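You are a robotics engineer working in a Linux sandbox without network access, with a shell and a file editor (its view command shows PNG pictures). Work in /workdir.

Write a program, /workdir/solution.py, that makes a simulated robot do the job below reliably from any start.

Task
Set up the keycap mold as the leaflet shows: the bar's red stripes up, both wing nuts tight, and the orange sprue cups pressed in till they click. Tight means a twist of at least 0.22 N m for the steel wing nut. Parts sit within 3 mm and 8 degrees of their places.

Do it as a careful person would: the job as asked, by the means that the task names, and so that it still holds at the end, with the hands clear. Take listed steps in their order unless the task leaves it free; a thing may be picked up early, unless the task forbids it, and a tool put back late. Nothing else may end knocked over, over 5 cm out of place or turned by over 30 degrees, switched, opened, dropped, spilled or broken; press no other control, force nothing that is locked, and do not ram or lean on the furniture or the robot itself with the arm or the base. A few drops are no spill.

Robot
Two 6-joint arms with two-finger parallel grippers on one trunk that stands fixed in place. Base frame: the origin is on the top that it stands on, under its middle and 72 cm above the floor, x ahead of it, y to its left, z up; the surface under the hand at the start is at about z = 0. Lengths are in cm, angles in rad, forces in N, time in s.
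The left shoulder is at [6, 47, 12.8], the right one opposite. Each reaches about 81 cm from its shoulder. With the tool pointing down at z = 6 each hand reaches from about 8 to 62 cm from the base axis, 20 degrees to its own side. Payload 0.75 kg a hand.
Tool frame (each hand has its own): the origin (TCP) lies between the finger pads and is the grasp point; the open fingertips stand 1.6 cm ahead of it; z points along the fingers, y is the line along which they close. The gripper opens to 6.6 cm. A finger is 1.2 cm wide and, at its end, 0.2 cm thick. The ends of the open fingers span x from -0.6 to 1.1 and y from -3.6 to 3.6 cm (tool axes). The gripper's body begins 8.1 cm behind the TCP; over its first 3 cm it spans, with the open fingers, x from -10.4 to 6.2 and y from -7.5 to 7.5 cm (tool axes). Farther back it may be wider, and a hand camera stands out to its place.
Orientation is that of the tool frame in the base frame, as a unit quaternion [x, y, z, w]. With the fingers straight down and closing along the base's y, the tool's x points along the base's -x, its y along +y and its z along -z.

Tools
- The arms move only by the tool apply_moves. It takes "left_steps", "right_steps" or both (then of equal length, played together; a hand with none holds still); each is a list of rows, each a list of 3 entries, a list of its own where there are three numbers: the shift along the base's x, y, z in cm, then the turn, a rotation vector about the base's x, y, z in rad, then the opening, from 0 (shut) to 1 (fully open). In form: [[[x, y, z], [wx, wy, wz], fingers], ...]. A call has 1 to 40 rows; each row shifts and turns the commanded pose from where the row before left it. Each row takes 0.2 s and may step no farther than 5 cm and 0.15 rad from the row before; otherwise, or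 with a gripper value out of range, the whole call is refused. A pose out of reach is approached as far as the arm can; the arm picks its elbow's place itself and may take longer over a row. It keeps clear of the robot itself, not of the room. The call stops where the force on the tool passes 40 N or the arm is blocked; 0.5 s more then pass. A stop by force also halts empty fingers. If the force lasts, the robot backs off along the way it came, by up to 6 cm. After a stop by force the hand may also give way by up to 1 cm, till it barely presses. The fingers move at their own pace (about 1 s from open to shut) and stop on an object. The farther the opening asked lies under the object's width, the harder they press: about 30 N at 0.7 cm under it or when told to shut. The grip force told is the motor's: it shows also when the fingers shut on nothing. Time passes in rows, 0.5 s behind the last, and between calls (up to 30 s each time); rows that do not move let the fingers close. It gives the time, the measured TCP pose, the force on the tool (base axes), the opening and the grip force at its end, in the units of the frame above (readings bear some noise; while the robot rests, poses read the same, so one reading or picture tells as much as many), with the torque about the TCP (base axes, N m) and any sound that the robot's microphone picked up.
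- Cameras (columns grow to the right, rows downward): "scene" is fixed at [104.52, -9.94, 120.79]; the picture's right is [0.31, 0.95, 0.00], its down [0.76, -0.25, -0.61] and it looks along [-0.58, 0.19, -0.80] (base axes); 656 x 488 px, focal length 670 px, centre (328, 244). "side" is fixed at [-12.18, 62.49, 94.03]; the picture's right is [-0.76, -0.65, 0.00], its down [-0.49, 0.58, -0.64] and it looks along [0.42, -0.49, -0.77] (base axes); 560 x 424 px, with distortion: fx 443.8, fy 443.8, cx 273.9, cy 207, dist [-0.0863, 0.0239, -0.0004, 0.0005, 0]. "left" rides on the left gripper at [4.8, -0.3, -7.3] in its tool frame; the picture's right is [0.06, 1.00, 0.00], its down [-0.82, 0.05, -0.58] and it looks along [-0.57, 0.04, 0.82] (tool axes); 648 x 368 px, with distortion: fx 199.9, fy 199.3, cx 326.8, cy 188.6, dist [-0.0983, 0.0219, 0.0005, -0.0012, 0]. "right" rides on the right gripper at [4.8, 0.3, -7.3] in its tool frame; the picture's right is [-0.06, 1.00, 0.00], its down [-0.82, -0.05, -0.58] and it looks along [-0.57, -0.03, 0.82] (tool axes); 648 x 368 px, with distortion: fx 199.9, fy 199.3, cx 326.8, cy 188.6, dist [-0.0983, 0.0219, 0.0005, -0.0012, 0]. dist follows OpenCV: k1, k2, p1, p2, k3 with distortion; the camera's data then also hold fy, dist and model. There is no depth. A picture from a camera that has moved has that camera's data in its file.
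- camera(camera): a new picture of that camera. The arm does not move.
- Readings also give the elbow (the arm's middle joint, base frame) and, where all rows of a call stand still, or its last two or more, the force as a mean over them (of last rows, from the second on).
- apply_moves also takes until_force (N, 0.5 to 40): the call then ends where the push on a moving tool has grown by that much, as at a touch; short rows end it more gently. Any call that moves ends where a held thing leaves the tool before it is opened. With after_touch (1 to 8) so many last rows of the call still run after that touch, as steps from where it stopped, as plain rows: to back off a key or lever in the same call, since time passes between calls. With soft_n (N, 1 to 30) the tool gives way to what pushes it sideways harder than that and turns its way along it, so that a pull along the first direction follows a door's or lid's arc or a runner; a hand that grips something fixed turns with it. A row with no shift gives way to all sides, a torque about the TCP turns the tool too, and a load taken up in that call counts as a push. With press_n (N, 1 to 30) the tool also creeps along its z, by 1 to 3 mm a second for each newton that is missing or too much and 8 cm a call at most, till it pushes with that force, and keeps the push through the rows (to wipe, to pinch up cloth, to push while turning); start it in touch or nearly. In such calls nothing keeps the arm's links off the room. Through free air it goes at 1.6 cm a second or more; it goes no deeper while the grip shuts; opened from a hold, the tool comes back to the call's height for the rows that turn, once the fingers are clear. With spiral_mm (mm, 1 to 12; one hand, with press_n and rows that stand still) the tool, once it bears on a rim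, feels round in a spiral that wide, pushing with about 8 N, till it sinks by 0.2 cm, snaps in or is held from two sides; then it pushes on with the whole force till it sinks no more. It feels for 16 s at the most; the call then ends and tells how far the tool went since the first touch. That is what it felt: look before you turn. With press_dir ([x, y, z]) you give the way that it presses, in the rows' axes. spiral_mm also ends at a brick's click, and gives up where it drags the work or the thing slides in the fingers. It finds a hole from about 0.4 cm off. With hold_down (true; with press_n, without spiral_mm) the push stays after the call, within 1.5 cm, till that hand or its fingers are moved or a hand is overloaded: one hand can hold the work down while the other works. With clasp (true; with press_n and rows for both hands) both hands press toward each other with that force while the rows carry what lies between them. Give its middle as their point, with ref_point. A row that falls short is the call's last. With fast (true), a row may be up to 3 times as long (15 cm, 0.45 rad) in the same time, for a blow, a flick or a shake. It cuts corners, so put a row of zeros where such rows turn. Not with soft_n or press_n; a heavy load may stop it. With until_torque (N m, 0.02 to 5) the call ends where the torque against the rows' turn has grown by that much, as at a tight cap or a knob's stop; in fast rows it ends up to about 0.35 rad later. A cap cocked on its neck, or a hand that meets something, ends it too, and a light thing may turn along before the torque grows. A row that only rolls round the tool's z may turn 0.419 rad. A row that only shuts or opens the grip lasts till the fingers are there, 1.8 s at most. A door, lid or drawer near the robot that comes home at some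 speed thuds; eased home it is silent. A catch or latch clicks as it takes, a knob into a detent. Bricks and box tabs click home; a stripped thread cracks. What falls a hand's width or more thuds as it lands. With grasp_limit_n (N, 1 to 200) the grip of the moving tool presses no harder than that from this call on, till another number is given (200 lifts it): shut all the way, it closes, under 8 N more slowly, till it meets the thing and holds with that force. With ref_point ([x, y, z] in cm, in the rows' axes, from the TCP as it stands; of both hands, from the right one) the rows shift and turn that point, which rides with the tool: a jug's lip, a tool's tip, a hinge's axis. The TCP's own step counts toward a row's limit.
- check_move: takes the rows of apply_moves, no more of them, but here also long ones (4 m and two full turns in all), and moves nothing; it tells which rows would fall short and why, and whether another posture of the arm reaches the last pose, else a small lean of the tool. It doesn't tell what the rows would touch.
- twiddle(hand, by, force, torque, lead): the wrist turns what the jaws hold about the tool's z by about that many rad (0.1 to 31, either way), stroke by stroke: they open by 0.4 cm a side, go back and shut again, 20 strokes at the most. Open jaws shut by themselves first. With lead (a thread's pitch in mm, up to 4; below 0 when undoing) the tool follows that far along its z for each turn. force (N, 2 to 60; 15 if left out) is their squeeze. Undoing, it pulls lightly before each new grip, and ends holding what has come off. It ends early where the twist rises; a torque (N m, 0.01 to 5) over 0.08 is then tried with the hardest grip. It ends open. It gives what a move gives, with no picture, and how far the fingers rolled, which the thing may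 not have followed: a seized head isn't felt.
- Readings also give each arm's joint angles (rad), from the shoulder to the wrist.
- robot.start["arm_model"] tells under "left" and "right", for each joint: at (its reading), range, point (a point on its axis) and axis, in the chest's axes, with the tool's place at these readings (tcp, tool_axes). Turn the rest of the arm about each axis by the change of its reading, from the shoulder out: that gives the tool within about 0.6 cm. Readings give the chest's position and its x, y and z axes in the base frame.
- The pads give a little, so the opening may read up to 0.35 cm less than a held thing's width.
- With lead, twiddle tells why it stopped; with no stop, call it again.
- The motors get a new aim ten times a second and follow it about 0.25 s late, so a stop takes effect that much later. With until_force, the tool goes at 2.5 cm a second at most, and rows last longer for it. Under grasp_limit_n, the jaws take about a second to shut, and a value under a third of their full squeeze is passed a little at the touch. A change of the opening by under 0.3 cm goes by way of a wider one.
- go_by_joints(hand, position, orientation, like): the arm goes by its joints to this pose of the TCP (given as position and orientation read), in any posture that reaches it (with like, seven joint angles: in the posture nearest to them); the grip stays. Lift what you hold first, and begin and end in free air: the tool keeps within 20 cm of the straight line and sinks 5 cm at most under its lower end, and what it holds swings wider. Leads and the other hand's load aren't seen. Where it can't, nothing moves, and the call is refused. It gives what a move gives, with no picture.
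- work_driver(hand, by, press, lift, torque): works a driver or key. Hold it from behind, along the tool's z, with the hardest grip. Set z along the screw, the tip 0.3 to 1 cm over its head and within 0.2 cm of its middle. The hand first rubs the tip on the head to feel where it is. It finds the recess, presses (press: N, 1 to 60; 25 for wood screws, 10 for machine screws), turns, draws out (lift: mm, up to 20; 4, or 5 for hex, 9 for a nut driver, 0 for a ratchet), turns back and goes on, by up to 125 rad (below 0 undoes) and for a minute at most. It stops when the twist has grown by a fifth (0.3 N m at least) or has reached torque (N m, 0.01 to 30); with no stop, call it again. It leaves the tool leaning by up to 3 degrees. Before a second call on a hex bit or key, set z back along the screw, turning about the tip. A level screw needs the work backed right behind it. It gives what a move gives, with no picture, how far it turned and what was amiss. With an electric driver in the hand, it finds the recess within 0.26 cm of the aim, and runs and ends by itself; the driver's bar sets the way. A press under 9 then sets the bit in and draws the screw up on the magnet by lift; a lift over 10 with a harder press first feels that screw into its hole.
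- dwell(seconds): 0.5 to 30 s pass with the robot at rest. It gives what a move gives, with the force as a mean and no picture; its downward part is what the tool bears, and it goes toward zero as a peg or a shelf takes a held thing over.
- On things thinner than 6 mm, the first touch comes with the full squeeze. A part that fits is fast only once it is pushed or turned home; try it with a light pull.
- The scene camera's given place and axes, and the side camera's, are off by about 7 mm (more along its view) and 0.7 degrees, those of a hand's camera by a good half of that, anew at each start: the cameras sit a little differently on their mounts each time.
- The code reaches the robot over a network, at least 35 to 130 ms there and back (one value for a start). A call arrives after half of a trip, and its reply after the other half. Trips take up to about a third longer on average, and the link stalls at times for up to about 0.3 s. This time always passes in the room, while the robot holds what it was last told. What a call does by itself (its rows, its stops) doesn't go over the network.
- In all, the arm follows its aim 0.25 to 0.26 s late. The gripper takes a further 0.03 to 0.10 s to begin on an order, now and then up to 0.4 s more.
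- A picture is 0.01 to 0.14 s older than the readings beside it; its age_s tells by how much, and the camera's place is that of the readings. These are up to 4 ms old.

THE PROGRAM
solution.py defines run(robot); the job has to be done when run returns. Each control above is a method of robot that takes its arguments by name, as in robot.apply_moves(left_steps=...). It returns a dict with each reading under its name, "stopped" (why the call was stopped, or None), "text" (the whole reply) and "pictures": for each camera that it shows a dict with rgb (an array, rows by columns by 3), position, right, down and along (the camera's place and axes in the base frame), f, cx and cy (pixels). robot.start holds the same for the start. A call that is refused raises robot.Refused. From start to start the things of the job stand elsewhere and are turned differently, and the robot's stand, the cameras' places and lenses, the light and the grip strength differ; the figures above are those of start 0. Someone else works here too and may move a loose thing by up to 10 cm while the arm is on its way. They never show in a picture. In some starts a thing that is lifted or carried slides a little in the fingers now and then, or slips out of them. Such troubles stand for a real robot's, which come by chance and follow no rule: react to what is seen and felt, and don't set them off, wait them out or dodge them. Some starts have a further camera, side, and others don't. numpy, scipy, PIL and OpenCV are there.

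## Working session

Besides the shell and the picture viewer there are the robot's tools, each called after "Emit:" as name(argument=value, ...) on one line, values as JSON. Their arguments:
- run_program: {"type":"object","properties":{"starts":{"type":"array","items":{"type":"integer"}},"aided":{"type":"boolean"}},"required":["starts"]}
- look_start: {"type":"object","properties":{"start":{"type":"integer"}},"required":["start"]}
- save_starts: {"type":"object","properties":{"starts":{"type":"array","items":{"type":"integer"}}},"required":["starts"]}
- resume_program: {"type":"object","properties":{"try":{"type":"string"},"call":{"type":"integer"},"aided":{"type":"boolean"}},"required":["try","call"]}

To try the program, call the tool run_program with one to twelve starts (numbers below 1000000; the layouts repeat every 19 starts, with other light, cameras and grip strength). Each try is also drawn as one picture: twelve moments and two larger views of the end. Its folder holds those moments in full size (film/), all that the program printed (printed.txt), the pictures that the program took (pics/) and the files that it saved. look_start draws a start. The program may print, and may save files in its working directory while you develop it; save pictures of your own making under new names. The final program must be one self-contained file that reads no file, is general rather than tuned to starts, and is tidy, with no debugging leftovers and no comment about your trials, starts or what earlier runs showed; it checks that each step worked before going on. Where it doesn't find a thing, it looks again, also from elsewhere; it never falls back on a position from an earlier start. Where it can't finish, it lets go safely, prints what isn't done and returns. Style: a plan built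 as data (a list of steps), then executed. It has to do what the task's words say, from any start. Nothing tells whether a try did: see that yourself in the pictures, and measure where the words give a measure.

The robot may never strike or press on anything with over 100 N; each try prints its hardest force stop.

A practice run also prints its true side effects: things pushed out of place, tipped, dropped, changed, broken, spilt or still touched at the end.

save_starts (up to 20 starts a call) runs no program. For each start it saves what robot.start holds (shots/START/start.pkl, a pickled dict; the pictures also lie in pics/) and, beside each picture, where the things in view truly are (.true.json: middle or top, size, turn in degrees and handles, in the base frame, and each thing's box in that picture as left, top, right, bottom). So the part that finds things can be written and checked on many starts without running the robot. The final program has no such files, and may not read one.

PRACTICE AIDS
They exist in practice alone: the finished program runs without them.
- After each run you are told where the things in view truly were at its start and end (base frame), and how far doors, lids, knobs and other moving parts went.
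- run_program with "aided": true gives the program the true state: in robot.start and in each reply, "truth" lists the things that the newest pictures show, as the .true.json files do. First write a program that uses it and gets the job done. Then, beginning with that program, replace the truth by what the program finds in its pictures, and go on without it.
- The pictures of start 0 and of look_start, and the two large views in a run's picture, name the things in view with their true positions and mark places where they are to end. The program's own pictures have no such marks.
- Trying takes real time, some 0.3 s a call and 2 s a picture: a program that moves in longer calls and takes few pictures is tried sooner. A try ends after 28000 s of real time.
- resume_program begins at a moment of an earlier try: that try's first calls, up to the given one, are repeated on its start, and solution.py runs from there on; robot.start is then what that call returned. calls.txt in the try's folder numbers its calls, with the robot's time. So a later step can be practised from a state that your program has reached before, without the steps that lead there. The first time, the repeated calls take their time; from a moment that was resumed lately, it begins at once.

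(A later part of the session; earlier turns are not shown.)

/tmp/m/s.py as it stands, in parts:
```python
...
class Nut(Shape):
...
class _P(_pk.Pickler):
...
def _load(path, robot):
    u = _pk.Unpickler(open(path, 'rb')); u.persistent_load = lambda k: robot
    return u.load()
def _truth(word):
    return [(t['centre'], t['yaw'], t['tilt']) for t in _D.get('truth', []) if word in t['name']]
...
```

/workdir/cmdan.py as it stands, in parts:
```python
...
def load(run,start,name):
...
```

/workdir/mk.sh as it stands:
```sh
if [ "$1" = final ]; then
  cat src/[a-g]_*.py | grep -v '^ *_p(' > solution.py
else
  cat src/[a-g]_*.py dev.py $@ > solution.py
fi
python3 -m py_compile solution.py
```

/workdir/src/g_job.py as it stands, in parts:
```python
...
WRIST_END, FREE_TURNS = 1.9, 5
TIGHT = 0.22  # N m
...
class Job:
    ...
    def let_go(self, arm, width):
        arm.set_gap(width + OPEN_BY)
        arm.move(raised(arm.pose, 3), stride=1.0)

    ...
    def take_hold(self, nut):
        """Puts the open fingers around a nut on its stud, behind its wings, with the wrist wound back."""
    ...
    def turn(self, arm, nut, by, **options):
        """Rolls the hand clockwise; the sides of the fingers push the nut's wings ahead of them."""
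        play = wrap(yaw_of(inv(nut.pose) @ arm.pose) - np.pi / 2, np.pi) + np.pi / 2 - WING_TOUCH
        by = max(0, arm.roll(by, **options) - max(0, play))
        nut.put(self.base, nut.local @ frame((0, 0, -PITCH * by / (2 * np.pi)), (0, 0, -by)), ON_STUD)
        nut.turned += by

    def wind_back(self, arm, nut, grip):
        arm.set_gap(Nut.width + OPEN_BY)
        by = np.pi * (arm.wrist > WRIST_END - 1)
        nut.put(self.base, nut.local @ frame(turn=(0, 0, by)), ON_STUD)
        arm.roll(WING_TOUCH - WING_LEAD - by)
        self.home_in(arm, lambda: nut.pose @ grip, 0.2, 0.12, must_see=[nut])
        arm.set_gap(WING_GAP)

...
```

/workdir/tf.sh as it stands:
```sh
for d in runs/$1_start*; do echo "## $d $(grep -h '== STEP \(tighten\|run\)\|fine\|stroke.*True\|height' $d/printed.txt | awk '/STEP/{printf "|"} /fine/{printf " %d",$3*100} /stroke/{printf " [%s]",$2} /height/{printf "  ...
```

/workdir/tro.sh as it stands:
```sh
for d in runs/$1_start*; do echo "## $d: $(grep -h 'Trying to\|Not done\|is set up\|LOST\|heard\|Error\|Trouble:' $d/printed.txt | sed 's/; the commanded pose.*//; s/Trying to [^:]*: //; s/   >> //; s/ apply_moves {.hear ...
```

```bash
cd /workdir; sh tro.sh 016; sh tf.sh 016; sh tf.sh 014
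```

```text
## runs/016_start28: the teal block is not where it was|410 'snap'}|437 'snap'}|464 'snap'}|The mold is set up.|
## runs/016_start33: 409 'snap'}|426 'snap'}|451 'snap'}|The mold is set up.|
## runs/016_start36: 416 'snap'}|434 'snap'}|452 'snap'}|The mold is set up.|
## runs/016_start28 | h5.33| [6.03] 17 32 39 40 42 h5.1| [6.19] 10 15 18 15 18 20 16 18 20 24 25 30 36 34 35 37 39 h5.12
## runs/016_start33 | h5.2| [6.16] 5 32 32 34 42 37 41 42 47 h5.07| [6.2] 23 50 72 h5.1
## runs/016_start36 | h5.19| [6.17] 18 28 35 37 39 40 h5.1| [6.22] 10 17 32 44 74 h5.1
## runs/014_start11 | h5.26| [6.18] -3 3 2 7 8 17 24 15 37 35 49 h5.04| [6.27] 53 73 h5.14
## runs/014_start12 | h5.21| [6.16] 5 35 40 36 41 38 38 46 47 h5.07| [6.22] 19 33 54 73 h5.12
## runs/014_start13 | h5.21| [6.19] 12 32 41 39 40 h5.07| [6.19] 77 h5.15
## runs/014_start17 | h5.19| [6.11] 24 30 34 38 41 37 43 h5.13| [6.22] 7 4 23 34 52 90 h5.07
## runs/014_start20 | h5.27| [6.14] 25 38 42 42 h5.04| [6.31] 54 92 h5.14
## runs/014_start21 | h5.35| [6.08] 20 30 37 35 42 41 h5.07| [6.13] 57 h5.17
## runs/014_start22 | h5.35| [6.15] 14 31 33 44 41 h5.2| [6.17] 41 79 h5.18
## runs/014_start23 | h5.35| [6.16] 15 39 34 39 41 43 h5.11| [6.12] 63 h5.18
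## runs/014_start24 | h5.17| [6.12] 14 30 35 35 37 34 40 35 45 h5.11| [6.21] 65 h5.07
## runs/014_start25 | h5.22| [6.16] 19 28 37 35 37 38 42 45 h5.17| [6.2] 50 85 h5.15
## runs/014_start26 | h5.18| [6.17] 11 27 36 34 40 39 40 h5.08| [6.21] 43 80 h5.08
## runs/014_start9 | h5.2| [6.22] 25 25 35 40 41 h5.12| [6.28] 63 h5.09
```

```bash
cd /workdir; cat tq.py; cat > tq2.py <<'E'
import pickle,sys,numpy as np
np.set_printoptions(precision=2,suppress=True,linewidth=200)
log=pickle.load(open(sys.argv[1]+'/dev.pkl','rb'))[0]
last=None
for i,(n,k,r) in enumerate(log):
    if k.get('until_torque',0)>0.25:
        h='left' if 'left_steps' in k else 'right'
        tr=[(t['name'][-4:],t['centre'][:2],t['yaw']) for t in r.get('truth') or [] if 'base' in t['name'] or 'nut' in t['name'] and (t['centre'][1]>0)==(h=='left')]
        print(i+1,h[0],len(k[h+'_steps']),r[h+'_joint angles'][6],r[h+'_position'],'F',r[h+'_contact_force'],'M',r[h+'_moment'][2],r[h+'_grip_width'],r[h+'_grip_force'],bool(r['stopped'])*'S',tr if tr!=last else ''); last=tr
E
python3 tq2.py runs/016_start28; ls runs/016_start28/ov_3[5-9]*
```

```text
import pickle,sys,numpy as np,re
for run in sys.argv[1:]:
    L=pickle.load(open('runs/'+run+'/dev.pkl','rb'))[0]; out=[]; last=None
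    for i,(n,k,r) in enumerate(L):
        for h,sg in(('left',1),('right',-1)):
            rows=k.get(h+'_steps')
            if not rows or r[h+'_grip_force']<5 and not r.get('stopped'): continue
            if any(np.any(x[0]) for x in rows) or not abs(rows[0][1][2])>.01: continue
            t=[t for t in r.get('truth',[]) if 'nut' in t['name'] and sg*(t['centre'][1]-1.5)>0]
            if t and t[0]['centre'][2]>7.15: continue
            if h!=last: out.append('\n  '+h[0].upper()+'(%d N)'%r[h+'_grip_force']); last=h
            out.append('%s:%d%s%s'%(int(t[0]['yaw']) if t else '?',100*r[h+'_moment'][2],'' if r[h+'_grip_width']>3.45 else '/%.2f'%r[h+'_grip_width'],'!' if r.get('stopped') else ''))
    print(run,' '.join(out))
329 r 29 1.894 [27.22, -9.41, 8.47] F [0.3, -0.5, -1.8] M 0.06 2.21 0.8  [(' nut', [27.2, -9.7], 6.0), ('base', [27.2, 1.5], -90.0)]
336 r 29 1.703 [27.41, -9.32, 8.05] F [0.1, 0.5, 0.1] M 0.03 2.26 3.0 S [(' nut', [27.2, -9.7], -166.0), ('base', [27.2, 1.5], -90.0)]
337 r 1 1.712 [27.4, -9.33, 8.05] F [0.0, -1.1, 0.1] M 0.17 2.26 1.8  
338 r 1 1.735 [27.41, -9.32, 8.05] F [-0.3, -1.2, 3.0] M 0.32 2.29 3.3  
339 r 1 1.756 [27.42, -9.32, 8.05] F [0.6, -1.1, 1.5] M 0.39 2.32 4.4  [(' nut', [27.2, -9.7], -167.0), ('base', [27.2, 1.5], -90.0)]
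340 r 1 1.782 [27.42, -9.33, 8.05] F [0.8, -0.3, 0.9] M 0.4 2.33 4.5  [(' nut', [27.2, -9.7], -168.0), ('base', [27.2, 1.5], -90.0)]
341 r 1 1.808 [27.42, -9.33, 8.05] F [1.3, 0.2, 1.1] M 0.42 2.33 4.0  [(' nut', [27.2, -9.7], -170.0), ('base', [27.2, 1.5], -90.0)]
353 l 32 -1.883 [26.74, 12.23, 8.83] F [-3.7, 6.1, 3.5] M 0.21 2.32 3.2  [(' nut', [27.2, 12.7], 64.0), ('base', [27.2, 1.5], -90.0)]
360 l 30 -1.885 [26.76, 12.23, 8.62] F [-3.2, 4.3, 0.4] M 0.3 2.32 5.5  [(' nut', [27.2, 12.7], -118.0), ('base', [27.2, 1.5], -90.0)]
367 l 29 0.913 [26.76, 11.79, 8.68] F [-1.3, 0.0, 0.3] M -0.04 2.3 4.3 S [(' nut', [27.2, 12.7], -135.0), ('base', [27.2, 1.5], -90.0)]
368 l 1 0.909 [26.76, 11.78, 8.68] F [-0.3, 0.0, -0.4] M 0.1 2.3 4.4  
369 l 1 0.888 [26.75, 11.77, 8.68] F [-2.7, 1.4, 0.7] M 0.15 2.32 4.6  
370 l 1 0.862 [26.72, 11.77, 8.68] F [-0.6, 0.9, -0.1] M 0.18 2.33 5.0  
371 l 1 0.84 [26.7, 11.77, 8.66] F [-0.7, 1.3, 0.3] M 0.15 2.35 5.4  
372 l 1 0.813 [26.67, 11.78, 8.66] F [-1.0, 0.5, 2.3] M 0.18 2.38 5.8  
373 l 1 0.787 [26.62, 11.77, 8.67] F [-2.6, 0.8, 1.7] M 0.2 2.39 6.3  
374 l 1 0.763 [26.59, 11.77, 8.68] F [-2.2, 0.4, -0.1] M 0.16 2.38 5.7  
375 l 1 0.733 [26.57, 11.76, 8.67] F [-3.4, 0.8, 3.3] M 0.18 2.4 7.2  
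376 l 1 0.71 [26.55, 11.77, 8.66] F [-2.7, 1.0, 5.1] M 0.2 2.4 9.3  
377 l 1 0.689 [26.53, 11.78, 8.66] F [-3.1, 3.3, 5.1] M 0.24 2.41 9.3  
378 l 1 0.661 [26.5, 11.78, 8.66] F [-3.9, 1.1, -0.5] M 0.25 2.42 9.9  
379 l 1 0.635 [26.48, 11.79, 8.67] F [-3.7, 3.6, 3.8] M 0.3 2.44 10.1  
380 l 1 0.621 [26.46, 11.79, 8.67] F [-4.7, 3.4, 5.5] M 0.36 2.44 10.6  
381 l 1 0.595 [26.42, 11.82, 8.67] F [-6.3, 2.9, 5.8] M 0.34 2.45 10.4  
382 l 1 0.569 [26.39, 11.84, 8.67] F [-5.5, 5.5, 6.4] M 0.35 2.46 10.7  
383 l 1 0.545 [26.36, 11.88, 8.67] F [-6.1, 4.5, 6.2] M 0.37 2.46 11.0  [(' nut', [27.3, 12.7], -135.0), ('base', [27.2, 1.5], -90.0)]
384 l 1 0.517 [26.32, 11.91, 8.67] F [-5.3, 5.6, 5.5] M 0.39 2.47 10.9  
runs/016_start28/ov_351.jpg
runs/016_start28/ov_356.jpg
runs/016_start28/ov_358.jpg
runs/016_start28/ov_363.jpg
runs/016_start28/ov_365.jpg
runs/016_start28/ov_387.jpg
runs/016_start28/ov_389.jpg
runs/016_start28/ov_391.jpg
runs/016_start28/ov_393.jpg
runs/016_start28/ov_395.jpg
runs/016_start28/ov_399.jpg
```

```bash
cd /workdir; cat > tq3.py <<'E'
import pickle,sys,glob,numpy as np
for run in sorted(sum([glob.glob('runs/%s_start*'%a) for a in sys.argv[1:]],[])):
    try: log=pickle.load(open(run+'/dev.pkl','rb'))[0]
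    except Exception: continue
    out=[];last=None
    for i,(n,k,r) in enumerate(log):
        if k.get('until_torque',0)>0.1:
            h='left' if 'left_steps' in k else 'right'
            if len(k[h+'_steps'])<2: continue
            if h!=last: out.append('|'+h[0].upper()); last=h
            out.append('%d/%d%s'%(100*r[h+'_moment'][2],np.hypot(*r[h+'_contact_force'][:2]),'S'*bool(r['stopped'])))
    print(run[5:],' '.join(out))
E
python3 tq3.py 014 016 | cut -c1-220; ls runs | tr '\n' ' ' | cut -c1-1500
```

```text
014_start11 |L 8/1 8/2 5/0 7/1 5/0 4/1 7/0 5/0 7/1 3/0 |R 10/1 4/1 6/2 7/1 5/2 7/1 4/0 9/1 8/1 8/2 10/1 8/0 10/1S |L 17/2 28/4 31/1S
014_start12 |L 7/1 4/2 8/1 5/1 6/1 6/1 4/0 6/0 7/1 7/3 |R 9/1 4/0 4/0 8/1 9/3 9/1 9/1 9/2 8/2 7/1 10/2 8/0 1/0S |L 20/4 26/3 3/1S
014_start13 |L 8/2 5/1 5/1 6/2 6/2 6/1 5/1 7/1 5/0 7/2 |R 5/1 6/0 4/1 7/1 9/0 3/0 7/2 8/1 2/1 8/1 6/3 6/1 -1/1S |L 21/2 0/0 27/2S
014_start17 |L 8/3 8/1 9/1 5/1 6/1 5/1 5/3 5/1 6/1 5/1 |R 7/1 8/0 4/3 7/1 6/1 5/1 7/2 7/1 10/2 0/1 7/1 7/1 8/0S |L 17/1 30/3 23/0S
014_start20 |L 11/2 3/5 6/1 6/1 6/1 12/0 6/1 9/1 6/1 8/1 |R 4/3 5/1 3/1 7/1 3/0 8/1 -2/1 8/3 7/1 9/1 8/1 6/1 11/1S |L 15/4 21/2 31/3 25/0S
014_start21 |L 5/1 5/1 12/1 4/2 6/1 6/0 6/2 4/2 5/0 6/0 |R 8/2 3/1 6/0 7/0 9/1 6/0 1/0 2/1 3/1 8/0 10/2 8/1S |L 2/0 32/0 40/2S
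014_start22 |L 6/0 2/1 7/0 8/1 1/1 5/2 8/2 8/1 5/1 1/2 |R 4/1 4/2 6/2 5/1 5/2 4/2 7/2 5/0 4/1 4/1 5/1 0/1 10/0S |L 19/3 26/4 23/0S
014_start23 |L 6/2 3/1 5/2 8/3 6/1 5/2 1/0 3/1 9/1 3/0 |R 3/1 8/2 8/1 7/2 5/1 6/2 5/2 6/1 8/1 7/1 5/2 12/1 0/0S |L 18/3 28/2 28/0S
014_start24 |L 5/2 8/1 8/1 7/2 8/0 2/0 8/2 7/2 9/0 8/0 |R 6/2 3/2 6/0 8/0 5/1 4/3 5/2 4/1 10/0 3/1 8/2 6/0 2/0S |L 16/4 5/0 35/3S
014_start25 |L 1/2 2/1 4/0 6/2 6/1 1/1 11/2 9/1 9/1 6/1 |R 8/1 5/0 7/1 7/2 3/1 5/0 6/2 6/2 6/1 8/0 9/1 6/1 12/0S |L 19/3 28/2 21/0S
014_start26 |L 5/1 1/0 3/0 9/3 7/2 7/1 9/1 8/2 6/2 5/0 |R 6/2 5/1 5/1 8/0 8/1 3/0 5/0 2/2 4/0 7/0 5/1 6/0 2/0S |L 22/2 31/3 22/1S
014_start9 |L 3/1 8/1 7/2 7/1 9/2 8/0 7/2 5/1 3/1 9/1 |R 7/0 7/2 3/0 4/0 3/0 5/1 5/1 9/2 7/1 5/3 6/2 5/0 6/0S |L 19/2 30/3 23/0S
016_start28 |L 2/0 3/1 2/0 4/0 5/0 3/0 2/0 8/2 0/2 5/0 |R 5/0 6/0 6/0 4/2 1/2 7/1 6/1 1/1 3/1 6/1 6/0 3/0S |L 21/7 30/5 -4/1S
016_start33 |L 5/2 4/0 5/0 3/1 10/0 7/2 6/0 6/0 0/0 3/0 |R 7/1 8/1 7/3 10/2 9/1 6/1 6/1 7/1 3/1 7/1 6/1 8/0 1/0S |L 20/1 28/2 8/1S
016_start36 |L 5/1 1/1 5/1 7/0 6/1 10/2 9/2 9/2 6/1 4/1 |R 5/1 7/0 5/1 6/1 4/2 6/2 6/0 3/1 7/3 3/0 7/1 9/1 10/0S |L 16/3 31/3 40/2S
002_start3 003_start0 003_start1 003_start4 004_start0 004_start1 004_start2 004_start4 005_start0 005_start1 005_start2 005_start3 005_start4 005_start5 006_start0 007_start0 008_start0 008_start1 008_start3 008_start4 008_start5 008_start6 009_start1 009_start10 009_start3 009_start5 009_start6 009_start7 009_start8 009_start9 011_start3 012_start3 013_start11 013_start12 013_start13 013_start14 013_start15 013_start16 013_start17 013_start18 013_start8 013_start9 014_start11 014_start12 014_start13 014_start17 014_start20 014_start21 014_start22 014_start23 014_start24 014_start25 014_start26 014_start9 015_start27 015_start28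 015_start29 015_start30 015_start31 015_start32 015_start33 015_start34 015_start35 015_start36 016_start28 016_start33 016_start36 
```

```bash
cd /workdir; for r in 011_start3 012_start3; do echo "## $r"; grep -v 'look\|miss' runs/$r/printed.txt | cut -c1-130 | tail -42; done; python3 tq.py 009_start1 009_start3 009_start5 | cut -c1-400
```

```text
## 011_start3
   stroke 2.06 1.9 0.04 2.42 None 5.55 -96.0 [([27.2, -9.7, 7.4], 176.0, 0), ([27.2, 12.7, 7.2], -76.0, 0)]
   stroke 2.57 1.9 0.1 2.23 None 5.5 -96.0 [([27.2, -9.7, 7.4], 4.0, 0), ([27.2, 12.7, 7.2], -76.0, 0)]
   stroke 3.1 1.89 0.04 2.21 None 5.44 -96.0 [([27.2, -9.7, 7.3], 176.0, 0), ([27.2, 12.7, 7.2], -76.0, 0)]
   stroke 3.6 1.9 0.03 2.0 None 5.38 -96.0 [([27.2, -9.7, 7.3], -3.0, 0), ([27.2, 12.7, 7.2], -76.0, 0)]
   stroke 4.11 1.9 0.04 2.19 None 5.33 -96.0 [([27.2, -9.7, 7.2], 180.0, 0), ([27.2, 12.7, 7.2], -76.0, 0)]
   stroke 4.62 1.89 0.04 2.23 None 5.28 -96.0 [([27.2, -9.7, 7.2], 1.0, 0), ([27.2, 12.7, 7.2], -76.0, 0)]
   stroke 4.97 0.82 0.0 2.02 None 5.24 -34.0 [([27.2, -9.7, 7.1], -120.0, 0), ([27.2, 12.7, 7.2], -76.0, 0)]
   stroke 5.14 1.89 0.11 2.25 None 5.23 -95.0 [([27.2, -9.7, 7.1], -175.0, 0), ([27.2, 12.7, 7.2], -76.0, 0)]
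   stroke 5.67 1.89 0.03 2.19 None 5.18 -95.0 [([27.2, -9.7, 7.1], 0.0, 0), ([27.2, 12.7, 7.2], -76.0, 0)]
   >> 134 apply_moves {'stopped': 'stopped in row 34 (right hand): the torque grew by the amount asked; the commanded pose is now 
   stroke 6.12 1.55 -0.05 2.92 stopped in row 34 (right hand): the torque grew by the amount asked; the commanded pose is now the 
   fine 1.56 0.28 1.89 15.2 [2.8, 2.1, -4.6] [([27.2, -9.7, 7.0], -164.0, 0), ([27.2, 12.7, 7.2], -76.0, 0)] [([27.2, 1.5, 4.3], -
   fine 1.59 0.03 2.19 0.8 [-0.8, -0.7, -0.6] [([27.2, -9.7, 7.0], -164.0, 0), ([27.2, 12.7, 7.2], -76.0, 0)] [([27.2, 1.5, 4.3], 
   fine 1.62 0.08 2.23 0.4 [-0.4, -1.0, 1.9] [([27.2, -9.7, 7.0], -164.0, 0), ([27.2, 12.7, 7.2], -76.0, 0)] [([27.2, 1.5, 4.3], -
   fine 1.65 0.24 2.25 2.1 [-1.0, -0.3, -0.8] [([27.2, -9.7, 7.0], -164.0, 0), ([27.2, 12.7, 7.2], -76.0, 0)] [([27.2, 1.5, 4.3], 
   fine 1.68 0.24 2.32 5.0 [-0.2, -0.3, -0.7] [([27.2, -9.7, 7.0], -165.0, 0), ([27.2, 12.7, 7.2], -76.0, 0)] [([27.2, 1.5, 4.3], 
   fine 1.7 0.38 2.32 5.0 [-0.2, -0.1, 1.0] [([27.2, -9.7, 7.0], -166.0, 0), ([27.2, 12.7, 7.2], -76.0, 0)] [([27.2, 1.5, 4.3], -9
   fine 1.74 0.38 2.32 5.4 [-0.4, -0.5, -0.7] [([27.2, -9.7, 7.0], -168.0, 0), ([27.2, 12.7, 7.2], -76.0, 0)] [([27.2, 1.5, 4.3], 
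   fine 1.76 0.39 2.32 5.1 [0.0, -0.7, 0.7] [([27.2, -9.7, 7.0], -169.0, 0), ([27.2, 12.7, 7.2], -76.0, 0)] [([27.2, 1.5, 4.3], -9
   fine 1.8 0.29 2.37 7.5 [0.0, -0.9, 1.3] [([27.2, -9.7, 7.0], -170.0, 0), ([27.2, 12.7, 7.2], -76.0, 0)] [([27.2, 1.5, 4.3], -90
   fine 1.82 0.42 2.37 7.2 [0.1, -2.0, 2.2] [([27.2, -9.7, 7.0], -171.0, 0), ([27.2, 12.7, 7.2], -76.0, 0)] [([27.2, 1.5, 4.3], -9
   fine 1.85 0.45 2.37 7.4 [-0.1, -1.5, 0.6] [([27.2, -9.7, 7.0], -172.0, 0), ([27.2, 12.7, 7.2], -76.0, 0)] [([27.2, 1.5, 4.3], -
   fine 1.87 0.47 2.37 7.6 [1.0, -0.3, 1.1] [([27.2, -9.7, 7.0], -174.0, 0), ([27.2, 12.7, 7.2], -76.0, 0)] [([27.2, 1.5, 4.3], -9
== STEP screw call 148
TROUBLE the left arm refused a move: the rows must be a list of 1 to 40 entries
TROUBLE the left arm refused a move: the rows must be a list of 1 to 40 entries
TROUBLE the left arm refused a move: the rows must be a list of 1 to 40 entries
TROUBLE the left arm refused a move: the rows must be a list of 1 to 40 entries
Traceback (most recent call last):
  File "solution.py", line 1419, in run
    try: _run(_Robot(robot))
         ~~~~^^^^^^^^^^^^^^^
  File "solution.py", line 1427, in _run
    if step[0]=='screw': job.execute(step)
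                         ~~~~~~~~~~~^^^^^^
  File "solution.py", line 1412, in _execute2
    r = _execute(s, step)
  File "solution.py", line 1338, in execute
    raise Trouble("gave up")
<run_path>.Trouble: gave up

                                                                                                                                  
## 012_start3
== STEP tighten the wing nut 1 call 64
   stroke 0.52 1.9 0.04 2.21 False 5.72 [([27.2, -9.7, 7.6], -4.0, 0), ([27.2, 12.7, 7.2], -85.0, 0)]
   stroke 1.02 1.9 0.06 2.21 False 5.67 [([27.2, -9.7, 7.5], -176.0, 0), ([27.2, 12.7, 7.2], -85.0, 0)]
   stroke 1.55 1.89 0.04 2.21 False 5.6 [([27.2, -9.7, 7.5], -12.0, 0), ([27.2, 12.7, 7.2], -85.0, 0)]
   stroke 2.03 1.9 0.07 2.19 False 5.56 [([27.2, -9.7, 7.4], 179.0, 0), ([27.2, 12.7, 7.2], -85.0, 0)]
   stroke 2.55 1.89 0.07 2.23 False 5.51 [([27.2, -9.7, 7.4], 1.0, 0), ([27.2, 12.7, 7.2], -85.0, 0)]
   stroke 3.07 1.88 0.06 2.19 False 5.45 [([27.2, -9.7, 7.3], 177.0, 0), ([27.2, 12.7, 7.2], -85.0, 0)]
   stroke 3.57 1.89 0.05 2.23 False 5.4 [([27.2, -9.7, 7.3], 0.0, 0), ([27.2, 12.7, 7.2], -85.0, 0)]
   stroke 4.09 1.9 0.06 2.28 False 5.34 [([27.2, -9.7, 7.2], 173.0, 0), ([27.2, 12.7, 7.2], -85.0, 0)]
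   stroke 4.58 1.89 0.07 2.21 False 5.3 [([27.2, -9.7, 7.2], 0.0, 0), ([27.2, 12.7, 7.2], -85.0, 0)]
   stroke 5.0 1.26 0.01 2.21 False 5.25 [([27.2, -9.7, 7.1], -148.0, 0), ([27.2, 12.7, 7.2], -85.0, 0)]
   stroke 5.1 1.89 0.09 2.23 False 5.24 [([27.2, -9.7, 7.1], -180.0, 0), ([27.2, 12.7, 7.2], -85.0, 0)]
   stroke 5.62 1.9 0.02 2.23 False 5.18 [([27.2, -9.7, 7.1], -4.0, 0), ([27.2, 12.7, 7.2], -85.0, 0)]
   >> 137 apply_moves {'stopped': 'stopped in row 27 (right hand): the torque grew by the amount asked; the commanded pose is now 
   stroke 6.07 1.69 0.28 2.19 True 5.09 [([27.2, -9.7, 7.0], -168.0, 0), ([27.2, 12.7, 7.2], -85.0, 0)]
   fine 1.72 0.04 2.23 0.0 [([27.2, -9.7, 7.0], -174.0, 0), ([27.2, 12.7, 7.2], -85.0, 0)]
   fine 1.79 0.09 2.3 1.5 [([27.2, -9.7, 7.0], -174.0, 0), ([27.2, 12.7, 7.2], -85.0, 0)]
   fine 1.88 0.12 2.07 2.3 [([27.2, -9.7, 7.0], 179.0, 0), ([27.2, 12.7, 7.2], -85.0, 0)]
   fine 1.95 0.3 2.3 4.6 [([27.2, -9.7, 7.0], 179.0, 0), ([27.2, 12.7, 7.2], -85.0, 0)]
   fine 1.97 0.51 2.32 6.0 [([27.2, -9.7, 7.0], 178.0, 0), ([27.2, 12.7, 7.2], -85.0, 0)]
   fine 2.0 0.57 2.35 5.9 [([27.2, -9.7, 7.0], 177.0, 0), ([27.2, 12.7, 7.2], -85.0, 0)]
   height 5.04
== STEP tighten the wing nut 2 call 146
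   stroke 5.61 1.89 0.18 2.32 False 5.17 [([27.2, -9.7, 7.0], 177.0, 0), ([27.2, 12.7, 7.1], 67.0, 0)]
   stroke 6.15 1.89 0.33 2.32 False 5.13 [([27.2, -9.7, 7.0], 177.0, 0), ([27.2, 12.7, 7.1], -117.0, 0)]
   >> 167 apply_moves {'stopped': 'stopped in row 7 (left hand): the torque grew by the amount asked; the commanded pose is now th
   stroke 6.22 -0.93 0.26 2.35 True 5.13 [([27.2, -9.7, 7.0], 177.0, 0), ([27.2, 12.7, 7.1], -135.0, 0)]
   fine -0.93 0.82 2.35 8.9 [([27.2, -9.7, 7.0], 177.0, 0), ([27.2, 12.7, 7.1], -135.0, 0)]
   fine -0.92 1.11 2.37 9.6 [([27.2, -9.7, 7.0], 177.0, 0), ([27.2, 12.7, 7.1], -135.0, 0)]
   height 5.12
Traceback (most recent call last):
  File "solution.py", line 1457, in run
    try: _run(_Robot(robot))
         ~~~~^^^^^^^^^^^^^^^
  File "solution.py", line 1469, in _run
    job.calibrate(arm); print(job.base.local[:3,3], _D['n'])
    ~~~~~~~~~~~~~^^^^^
  File "solution.py", line 1009, in calibrate
    raise Trouble(f"the {arm.name} hand's camera does not find the clamp base")
<run_path>.Trouble: the left hand's camera does not find the clamp base

                                                                                                                                  
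009_start1 
  R(33 N) -131:5 49:7 -131:8 178:9 
  L(33 N) 108:11 -72:17 -136:4! -136:34 -136:28/3.43 -136:15/3.35 -136:7/3.28 -126:-3/2.18!
009_start3 
  R(23 N) -131:6 49:9 -131:9 -179:9 
  L(24 N) 109:19 -61:-25! -71:30 -76:28 -80:26 -84:27 -89:27 -93:28 -97:28 -102:31 -106:28 -110:28 -115:28 -119:35 -123:31 -127:28 -131:36 -135:28 -136:27 -136:17/3.45 -135:8/3.38 -132:-7/2.65 
  R(24 N) -179:23 -179:20/3.43 -179:13/3.40 -179:-17/2.83 
  L(24 N) -136:26 -136:19 -136:13/3.43 -132:-9/2.71
009_start5 
  R(33 N) -133:7 47:6 -135:6 -180:6 
  L(33 N) 104:20 -73:-24! -83:17 -87:30 -92:28 -96:30 -100:30 -105:30 -109:27 -114:26 -118:31 -123:30 -127:31 -131:34 -136:30 -137:47 
  R(32 N) -180:28 -180:13/3.40 180:22/3.17 
  L(32 N) -137:34 -137:27/3.43 -137:-1/3.37
```

```bash
cd /workdir; grep '== STEP' runs/016_start36/printed.txt | tail -9; cat > exp.py <<'E'
_PAD=0
def _go(job, nut, upto):
    arm, grip = job.take_hold(nut); print('\nNUT', arm.name, _truth('nut'))
    while nut.turned < upto * 2 * np.pi - 0.05:
        free = 5.0 * 2 * np.pi - nut.turned
        if free > 0.5: job.turn(arm, nut, min(free + 0.3, WRIST_END - arm.wrist), until_torque=TIGHT)
        else: job.turn(arm, nut, min(0.5, WRIST_END - arm.wrist), step=0.1, until_torque=.25)
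        t=[t for t in _truth('nut') if t[0][1]*arm.side>0]
        print('@%.2f'%(nut.turned/2/np.pi), arm.twist, t and (t[0][1], t[0][0][2]), _truth('clamp bar'), 'STOP'*bool(arm.reply['stopped']))
        if arm.reply['stopped'] or arm.twist > .4:
            for i in range(10):
                job.turn(arm, nut, 0.025, until_torque=1); print('   fine', arm.twist, [t[1] for t in _truth('nut') if t[0][1]*arm.side>0])
                if arm.twist > .5: break
            break
        if arm.wrist > WRIST_END - 0.1: job.wind_back(arm, nut, grip)
    job.let_go(arm, Nut.width)
def _run(robot):
    global _p
    _p = lambda *a, **k: 0
    Job.look = _look
    job=_load('/workdir/runs/016_start36/job_%s.pkl'%_N,robot)
    right, left = job.nuts
    for nut, upto in _ORDER(right, left): _go(job, nut, upto)
E
n=$(grep '== STEP run down' runs/016_start36/printed.txt | awk '{print $NF}'); echo $n; printf "_N='$n'\n_ORDER=lambda r,l: [(r,6.8)]\n" > exp2.py; sh mk.sh exp.py exp2.py
```

```text
== STEP put in the wing nut 1 call 141
== STEP put in the wing nut 2 call 175
== STEP run down the wing nut 2 call 192
== STEP tighten the wing nut 1 call 264
== STEP tighten the wing nut 2 call 364
== STEP put in the sprue cup 3 call 393
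== STEP put in the sprue cup 2 call 420
== STEP put in the sprue cup 1 call 438
== STEP bring the hands clear call 455
192
```

Emit:
resume_program(try="016_start36", call=192, aided=true)

```text
start 36: the program ran to its end; ended at 405 s after 122 calls; force stops 0; side effects: none; picture: runs/017_start36/film.png
truly, at the start (base frame, cm): pink mold block middle [22.2, 20.5, 2.0], turned -86.0 degrees; small mold core middle [29.7, -25.5, 1.7], turned -93.0 degrees; teal mold block middle [26.2, 29.0, 2.0], turned -89.0 degrees; large mold core middle [21.7, -18.5, 1.7], turned -89.0 degrees; yellow mold block middle [30.2, 22.5, 2.0], turned -87.0 degrees; medium mold core middle [29.2, -17.5, 1.7], turned -91.0 degrees; mold clamp bar middle [18.7, 1.5, 2.3], turned -90.0 degrees; steel wing nut middle [38.2, 24.5, 1.9], turned -90.0 degrees; steel wing nut middle [38.2, 31.5, 1.9], turned -90.0 degrees; sprue cup middle [38.2, -22.5, 2.0], turned -90.0 degrees; sprue cup middle [38.2, -27.8, 2.0], turned -90.0 degrees; sprue cup middle [38.2, -33.1, 2.0], turned -90.0 degrees; mold clamp base middle [27.2, 1.5, 4.3], turned -90.0 degrees; keycap mold board middle [30.7, 1.5, 1.0], turned -90.0 degrees; keycap mold leaflet middle [58.2, 43.5, 13.3], turned -90.0 degrees; yellow tray middle [27.2, -50.5, 1.5], turned -90.0 degrees
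truly, at the end (base frame, cm): pink mold block middle [27.2, 7.5, 3.2], turned -90.0 degrees; small mold core middle [27.2, 7.5, 4.5], turned -90.0 degrees; teal mold block middle [27.1, 1.4, 3.2], turned -90.0 degrees; large mold core middle [27.1, 1.4, 4.5], turned -90.0 degrees; yellow mold block middle [27.2, -4.5, 3.2], turned -89.0 degrees; medium mold core middle [27.2, -4.5, 4.5], turned -90.0 degrees; mold clamp bar middle [27.2, 1.4, 6.0], turned -90.0 degrees; steel wing nut middle [27.2, 12.6, 7.8], turned -136.0 degrees; steel wing nut middle [27.2, -9.7, 6.9], turned -72.0 degrees; sprue cup middle [38.2, -22.5, 2.0], turned -90.0 degrees; sprue cup middle [38.2, -27.8, 2.0], turned -90.0 degrees; sprue cup middle [38.2, -33.1, 2.0], turned -90.0 degrees; mold clamp base middle [27.2, 1.5, 4.3], turned -90.0 degrees; keycap mold board middle [30.7, 1.5, 1.0], turned -90.0 degrees; keycap mold leaflet middle [58.2, 43.5, 13.3], turned -90.0 degrees; purple t-shirt middle [33.1, 70.1, 2.4], its own corners (two of the hem, then the upper outer ends) [[26.3, 69.1, 0.1], [28.8, 69.3, 0.2], [36.4, 65.6, 0.1], [25.6, 81.0, 0.1]], the middle of its top edge [37.7, 75.1, 0.2], 20% lying open

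NUT right [([27.2, 12.7, 7.6], -136.0, 0), ([27.2, -9.7, 7.6], 180.0, 0)]
@0.53 0.06 (-6.0, 7.6) [([27.1, 1.4, 5.7], -90.0, 0)] 
@1.04 0.07 (176.0, 7.5) [([27.1, 1.4, 5.7], -90.0, 0)] 
@1.56 0.03 (0.0, 7.5) [([27.1, 1.4, 5.7], -90.0, 0)] 
@2.08 0.04 (173.0, 7.4) [([27.1, 1.4, 5.7], -90.0, 0)] 
@2.59 0.03 (-9.0, 7.4) [([27.1, 1.4, 5.7], -90.0, 0)] 
@3.09 0.07 (175.0, 7.3) [([27.1, 1.4, 5.7], -90.0, 0)] 
@3.61 0.06 (-5.0, 7.3) [([27.1, 1.4, 5.7], -90.0, 0)] 
@4.12 0.06 (173.0, 7.2) [([27.1, 1.4, 5.7], -90.0, 0)] 
@4.63 0.06 (-7.0, 7.2) [([27.1, 1.4, 5.7], -90.0, 0)] 
@5.00 0.07 (-134.0, 7.1) [([27.1, 1.4, 5.7], -90.0, 0)] 
@5.08 0.13 (-162.0, 7.1) [([27.1, 1.4, 5.7], -90.0, 0)] 
@5.14 0.08 (174.0, 7.1) [([27.1, 1.4, 5.7], -90.0, 0)] 
@5.17 0.07 (168.0, 7.1) [([27.1, 1.4, 5.7], -90.0, 0)] 
@5.25 0.05 (136.0, 7.1) [([27.1, 1.4, 5.7], -90.0, 0)] 
@5.33 0.0 (107.0, 7.1) [([27.1, 1.4, 5.7], -90.0, 0)] 
@5.41 0.04 (82.0, 7.1) [([27.1, 1.4, 5.7], -90.0, 0)] 
@5.49 0.1 (53.0, 7.1) [([27.1, 1.4, 5.7], -90.0, 0)] 
@5.57 0.07 (23.0, 7.1) [([27.1, 1.4, 5.7], -90.0, 0)] 
@5.65 0.04 (-7.0, 7.1) [([27.1, 1.4, 5.7], -90.0, 0)] 
@5.68 0.09 (-18.0, 7.1) [([27.1, 1.4, 5.7], -90.0, 0)] 
@5.76 0.02 (-47.0, 7.0) [([27.1, 1.4, 5.7], -90.0, 0)] 
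@5.84 0.08 (-70.0, 7.0) [([27.1, 1.4, 5.7], -90.0, 0)] 
@5.92 0.06 (-99.0, 7.0) [([27.1, 1.4, 5.7], -90.0, 0)] 
@6.00 0.05 (-128.0, 7.0) [([27.1, 1.4, 5.7], -90.0, 0)] 
@6.08 0.07 (-156.0, 7.0) [([27.1, 1.4, 5.8], -90.0, 1)] 
@6.16 0.05 (175.0, 7.0) [([27.1, 1.4, 5.8], -90.0, 1)] 
@6.19 0.05 (164.0, 7.0) [([27.1, 1.4, 5.8], -90.0, 1)] 
@6.27 0.07 (139.0, 7.0) [([27.1, 1.4, 5.8], -90.0, 1)] 
@6.34 0.06 (109.0, 7.0) [([27.2, 1.4, 5.8], -90.0, 1)] 
@6.43 0.06 (82.0, 7.0) [([27.2, 1.4, 5.8], -90.0, 1)] 
@6.50 0.09 (53.0, 7.0) [([27.2, 1.4, 5.8], -90.0, 1)] 
@6.58 0.05 (25.0, 7.0) [([27.2, 1.4, 5.9], -90.0, 2)] 
@6.66 0.12 (-3.0, 7.0) [([27.2, 1.4, 6.0], -90.0, 2)] 
@6.69 0.12 (-11.0, 7.0) [([27.2, 1.4, 6.0], -90.0, 2)] 
@6.77 0.08 (-39.0, 6.9) [([27.2, 1.4, 6.0], -90.0, 2)] 
@6.85 -0.01 (-72.0, 6.9) [([27.2, 1.4, 6.0], -90.0, 2)] 
real 325
```

```bash
cd /workdir; printf "_N='192'\n_ORDER=lambda r,l: [(l,6.3),(r,6.8),(l,7)]\n" > exp2.py; sed -i 's/free = 5.0 \* 2/free = 5.3 * 2/; s/^        print(.@%.2f./        if nut.turned>30: print("@%.2f"/' exp.py; sh mk.sh exp.py exp2.py; grep -n '@' exp.py
```

```text
9:        if nut.turned>30: print("@%.2f"%(nut.turned/2/np.pi), arm.twist, t and (t[0][1], t[0][0][2]), _truth('clamp bar'), 'STOP'*bool(arm.reply['stopped']))
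```

Emit:
resume_program(try="016_start36", call=192, aided=true)

```text
start 36: the program ran to its end; ended at 547 s after 229 calls; force stops 0; side effects: none; picture: runs/018_start36/film.png
truly, at the start (base frame, cm): pink mold block middle [22.2, 20.5, 2.0], turned -86.0 degrees; small mold core middle [29.7, -25.5, 1.7], turned -93.0 degrees; teal mold block middle [26.2, 29.0, 2.0], turned -89.0 degrees; large mold core middle [21.7, -18.5, 1.7], turned -89.0 degrees; yellow mold block middle [30.2, 22.5, 2.0], turned -87.0 degrees; medium mold core middle [29.2, -17.5, 1.7], turned -91.0 degrees; mold clamp bar middle [18.7, 1.5, 2.3], turned -90.0 degrees; steel wing nut middle [38.2, 24.5, 1.9], turned -90.0 degrees; steel wing nut middle [38.2, 31.5, 1.9], turned -90.0 degrees; sprue cup middle [38.2, -22.5, 2.0], turned -90.0 degrees; sprue cup middle [38.2, -27.8, 2.0], turned -90.0 degrees; sprue cup middle [38.2, -33.1, 2.0], turned -90.0 degrees; mold clamp base middle [27.2, 1.5, 4.3], turned -90.0 degrees; keycap mold board middle [30.7, 1.5, 1.0], turned -90.0 degrees; keycap mold leaflet middle [58.2, 43.5, 13.3], turned -90.0 degrees; yellow tray middle [27.2, -50.5, 1.5], turned -90.0 degrees
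truly, at the end (base frame, cm): pink mold block middle [27.2, 7.5, 3.2], turned -90.0 degrees; small mold core middle [27.2, 7.5, 4.5], turned -90.0 degrees; teal mold block middle [27.2, 1.4, 3.2], turned -90.0 degrees; large mold core middle [27.1, 1.4, 4.5], turned -90.0 degrees; yellow mold block middle [27.2, -4.5, 3.2], turned -90.0 degrees; medium mold core middle [27.2, -4.5, 4.5], turned -90.0 degrees; mold clamp bar middle [27.1, 1.4, 5.7], turned -90.0 degrees; steel wing nut middle [27.2, 12.7, 7.0], turned -180.0 degrees; steel wing nut middle [27.2, -9.7, 7.0], turned 145.0 degrees; sprue cup middle [38.2, -22.5, 2.0], turned -90.0 degrees; sprue cup middle [38.2, -27.8, 2.0], turned -90.0 degrees; sprue cup middle [38.2, -33.1, 2.0], turned -90.0 degrees; mold clamp base middle [27.2, 1.5, 4.3], turned -90.0 degrees; keycap mold board middle [30.7, 1.5, 1.0], turned -90.0 degrees; yellow tray middle [27.2, -50.5, 1.5], turned -90.0 degrees; orange sock middle [47.6, -62.6, 0.4], its own corners (two of the hem, then the upper outer ends) [[40.8, -75.5, 0.5], [53.8, -64.8, 0.5], [50.3, -47.6, 0.6], [44.8, -49.1, 0.7]], the middle of its top edge [46.5, -65.2, 0.1], 100% lying open
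[27.1, 1.4, 5.7], -90.0, 0)] 
@5.39 0.04 (126.0, 7.1) [([27.1, 1.4, 5.7], -90.0, 0)] 
@5.47 0.1 (122.0, 7.1) [([27.1, 1.4, 5.7], -90.0, 0)] 
@5.55 0.06 (92.0, 7.1) [([27.1, 1.4, 5.7], -90.0, 0)] 
@5.63 0.06 (63.0, 7.1) [([27.1, 1.4, 5.7], -90.0, 0)] 
@5.66 0.02 (56.0, 7.1) [([27.1, 1.4, 5.7], -90.0, 0)] 
@5.73 0.08 (27.0, 7.1) [([27.1, 1.4, 5.7], -90.0, 0)] 
@5.81 0.04 (-1.0, 7.1) [([27.1, 1.4, 5.7], -90.0, 0)] 
@5.89 0.03 (-27.0, 7.1) [([27.1, 1.4, 5.7], -90.0, 0)] 
@5.97 0.04 (-54.0, 7.1) [([27.1, 1.4, 5.7], -90.0, 0)] 
@6.05 0.07 (-82.0, 7.1) [([27.1, 1.4, 5.7], -90.0, 0)] 
@6.13 0.08 (-111.0, 7.1) [([27.1, 1.4, 5.7], -90.0, 0)] 
@6.15 0.05 (-118.0, 7.1) [([27.1, 1.4, 5.7], -90.0, 0)] 
@6.18 0.0 (-138.0, 7.0) [([27.1, 1.4, 5.7], -90.0, 0)] 
@6.26 0.06 (-151.0, 7.0) [([27.1, 1.4, 5.7], -90.0, 0)] 
@6.34 0.1 (-178.0, 7.0) [([27.1, 1.4, 5.7], -90.0, 0)] 

NUT right [([27.2, 12.7, 7.0], -178.0, 0), ([27.2, -9.7, 7.6], 180.0, 0)]
@5.11 0.05 (175.0, 7.1) [([27.1, 1.4, 5.7], -90.0, 0)] 
@5.31 0.05 (108.0, 7.1) [([27.1, 1.4, 5.7], -90.0, 0)] 
@5.39 0.03 (80.0, 7.1) [([27.1, 1.4, 5.7], -90.0, 0)] 
@5.47 0.08 (51.0, 7.1) [([27.1, 1.4, 5.7], -90.0, 0)] 
@5.55 0.06 (23.0, 7.1) [([27.1, 1.4, 5.7], -90.0, 0)] 
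@5.63 0.09 (-5.0, 7.1) [([27.1, 1.4, 5.7], -90.0, 0)] 
@5.67 0.05 (-13.0, 7.1) [([27.1, 1.4, 5.7], -90.0, 0)] 
@5.75 0.05 (-43.0, 7.0) [([27.1, 1.4, 5.7], -90.0, 0)] 
@5.83 0.07 (-69.0, 7.0) [([27.1, 1.4, 5.7], -90.0, 0)] 
@5.91 0.09 (-98.0, 7.0) [([27.1, 1.4, 5.7], -90.0, 0)] 
@5.99 0.15 (-127.0, 7.0) [([27.1, 1.4, 5.7], -90.0, 0)] 
@6.07 0.23 (-155.0, 7.0) [([27.1, 1.4, 5.7], -90.0, 0)] 
@6.14 0.26 (-180.0, 7.0) [([27.1, 1.4, 5.7], -90.0, 0)] 
@6.17 0.04 (165.0, 7.0) [([27.1, 1.4, 5.7], -90.0, 0)] 
   >> 201 apply_moves {'stopped': 'stopped in row 5 (right hand): the torque grew by the amount asked; the commanded pose is now the measured one'}
@6.23 0.02 (156.0, 7.0) [([27.1, 1.4, 5.7], -90.0, 0)] STOP
   fine 0.23 [156.0]
   fine 0.32 [155.0]
   fine 0.33 [154.0]
   fine 0.35 [153.0]
   fine 0.31 [151.0]
   fine 0.31 [150.0]
   fine 0.36 [148.0]
   fine 0.33 [147.0]
   fine 0.37 [145.0]
   fine 0.35 [145.0]

NUT left [([27.2, 12.7, 7.0], -178.0, 0), ([27.2, -9.7, 7.0], 145.0, 0)]
   >> 224 apply_moves {'stopped': 'stopped in row 6 (left hand): the torque grew by the amount asked; the commanded pose is now the measured one'}
@6.36 0.23 (-179.0, 7.0) [([27.1, 1.4, 5.7], -90.0, 0)] STOP
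   fine 0.27 [-179.0]
   fine 0.44 [-179.0]
   fine 0.64 [-180.0]
real 575
```

```bash
cd /workdir; cat > exp.py <<'E'
_PAD=0
def _yaw(arm): return [(int(t[1]),t[0][2]) for t in _truth('nut') if t[0][1]*arm.side>0][0]
def _go(job, nut, upto, top=.5, fine=10, slow=5.6):
    arm, grip = job.take_hold(nut); print('\nNUT', arm.name, _yaw(arm), end=' ')
    while nut.turned < upto * 2 * np.pi - 0.05:
        free = min(slow, upto) * 2 * np.pi - nut.turned
        if free > 0.5: job.turn(arm, nut, min(free + 0.3, WRIST_END - arm.wrist), until_torque=TIGHT)
        else:
            job.turn(arm, nut, min(0.3, WRIST_END - arm.wrist), step=0.06, until_torque=.25)
            print('%d:%d%s'%(_yaw(arm)[0], 100*arm.twist, 'S'*bool(arm.reply['stopped'])), end=' ')
        if arm.reply['stopped'] or arm.twist > top - .1:
            for i in range(fine):
                job.turn(arm, nut, 0.025, until_torque=1); print('f%d:%d'%(_yaw(arm)[0], 100*arm.twist), end=' ')
                if arm.twist > top: break
            break
        if arm.wrist > WRIST_END - 0.1: job.wind_back(arm, nut, grip); print('|', end=' ')
    job.let_go(arm, Nut.width)
    print('end %.2f'%(nut.turned/2/np.pi), _yaw(arm), _truth('clamp bar'), set(arm.heard), 'call', _D['n']); _P(open('job_%03d.pkl' % _D['n'], 'wb')).dump(job)
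def _run(robot):
    global _p, print
    _p = lambda *a, **k: 0
    import builtins
    print = lambda *a, **k: a[0] != '   >>' and builtins.print(*a, **k)
    Job.look = _look
    job=_load('/workdir/runs/%s.pkl'%_N,robot)
    right, left = job.nuts
    for a in _ORDER(right, left): _go(job, *a)
E
printf "_N='016_start36/job_192'\n_ORDER=lambda r,l: [(l,5.6),(r,5.3),(r,5.72),(l,7),(r,7),(l,7)]\n" > exp2.py; sh mk.sh exp.py exp2.py
```

```text
(no output)
```

Emit:
resume_program(try="016_start36", call=192, aided=true)

```text
start 36: the program ran to its end; ended at 583 s after 250 calls; force stops 0; side effects: none; picture: runs/019_start36/film.png
truly, at the start (base frame, cm): pink mold block middle [22.2, 20.5, 2.0], turned -86.0 degrees; small mold core middle [29.7, -25.5, 1.7], turned -93.0 degrees; teal mold block middle [26.2, 29.0, 2.0], turned -89.0 degrees; large mold core middle [21.7, -18.5, 1.7], turned -89.0 degrees; yellow mold block middle [30.2, 22.5, 2.0], turned -87.0 degrees; medium mold core middle [29.2, -17.5, 1.7], turned -91.0 degrees; mold clamp bar middle [18.7, 1.5, 2.3], turned -90.0 degrees; steel wing nut middle [38.2, 24.5, 1.9], turned -90.0 degrees; steel wing nut middle [38.2, 31.5, 1.9], turned -90.0 degrees; sprue cup middle [38.2, -22.5, 2.0], turned -90.0 degrees; sprue cup middle [38.2, -27.8, 2.0], turned -90.0 degrees; sprue cup middle [38.2, -33.1, 2.0], turned -90.0 degrees; mold clamp base middle [27.2, 1.5, 4.3], turned -90.0 degrees; keycap mold board middle [30.7, 1.5, 1.0], turned -90.0 degrees; keycap mold leaflet middle [58.2, 43.5, 13.3], turned -90.0 degrees; yellow tray middle [27.2, -50.5, 1.5], turned -90.0 degrees
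truly, at the end (base frame, cm): pink mold block middle [27.2, 7.5, 3.2], turned -90.0 degrees; small mold core middle [27.2, 7.5, 4.5], turned -90.0 degrees; teal mold block middle [27.1, 1.5, 3.2], turned -90.0 degrees; large mold core middle [27.1, 1.5, 4.5], turned -90.0 degrees; yellow mold block middle [27.2, -4.5, 3.2], turned -90.0 degrees; medium mold core middle [27.1, -4.5, 4.5], turned -90.0 degrees; mold clamp bar middle [27.1, 1.4, 5.7], turned -90.0 degrees; steel wing nut middle [27.2, 12.7, 7.0], turned 133.0 degrees; steel wing nut middle [27.2, -9.7, 7.0], turned -159.0 degrees; sprue cup middle [38.2, -22.5, 2.0], turned -90.0 degrees; sprue cup middle [38.2, -27.8, 2.0], turned -90.0 degrees; sprue cup middle [38.2, -33.1, 2.0], turned -90.0 degrees; mold clamp base middle [27.2, 1.5, 4.3], turned -90.0 degrees; keycap mold board middle [30.7, 1.5, 1.0], turned -90.0 degrees; yellow tray middle [27.2, -50.5, 1.5], turned -90.0 degrees; orange sock middle [47.6, -62.6, 0.4], its own corners (two of the hem, then the upper outer ends) [[40.8, -75.5, 0.5], [53.8, -64.8, 0.5], [50.3, -47.6, 0.6], [44.8, -49.1, 0.7]], the middle of its top edge [46.5, -65.2, 0.1], 100% lying open

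NUT left (-136, 7.6) | | | | | | | | | | end 5.60 (68, 7.1) [([27.1, 1.4, 5.7], -90.0, 0)] set() call 72

NUT right (180, 7.6) | | | | | | | | | | end 5.31 (108, 7.1) [([27.1, 1.4, 5.7], -90.0, 0)] set() call 149

NUT right (108, 7.1) -5:9 | -5:3 -18:6 -34:6 end 5.74 (-34, 7.0) [([27.1, 1.4, 5.7], -90.0, 0)] set() call 169

NUT left (68, 7.1) 68:2 55:6 39:6 22:4 5:8 -11:6 -29:7 -46:7 -63:9 -80:9 -98:8 -115:8 -121:9 | -129:3 -143:7 -156:5 -171:10 175:12 159:22 143:41 f141:40 f140:42 f139:44 f137:47 f136:49 f135:50 f134:52 end 6.46 (133, 7.0) [([27.1, 1.4, 5.7], -90.0, 0)] set() call 208

NUT right (-34, 7.0) -34:1 -54:7 -61:19 -77:26 -94:25 -111:30 -127:36 -145:41 f-146:42 f-147:43 f-149:47 f-150:43 f-152:45 f-153:44 f-154:46 f-156:45 f-157:43 f-159:48 end 6.11 (-159, 7.0) [([27.1, 1.4, 5.7], -90.0, 0)] set() call 236

NUT left (133, 7.0) 133:3 133:26S f133:31 f133:62 end 6.49 (133, 7.0) [([27.1, 1.4, 5.7], -90.0, 0)] set() call 250
real 643
```

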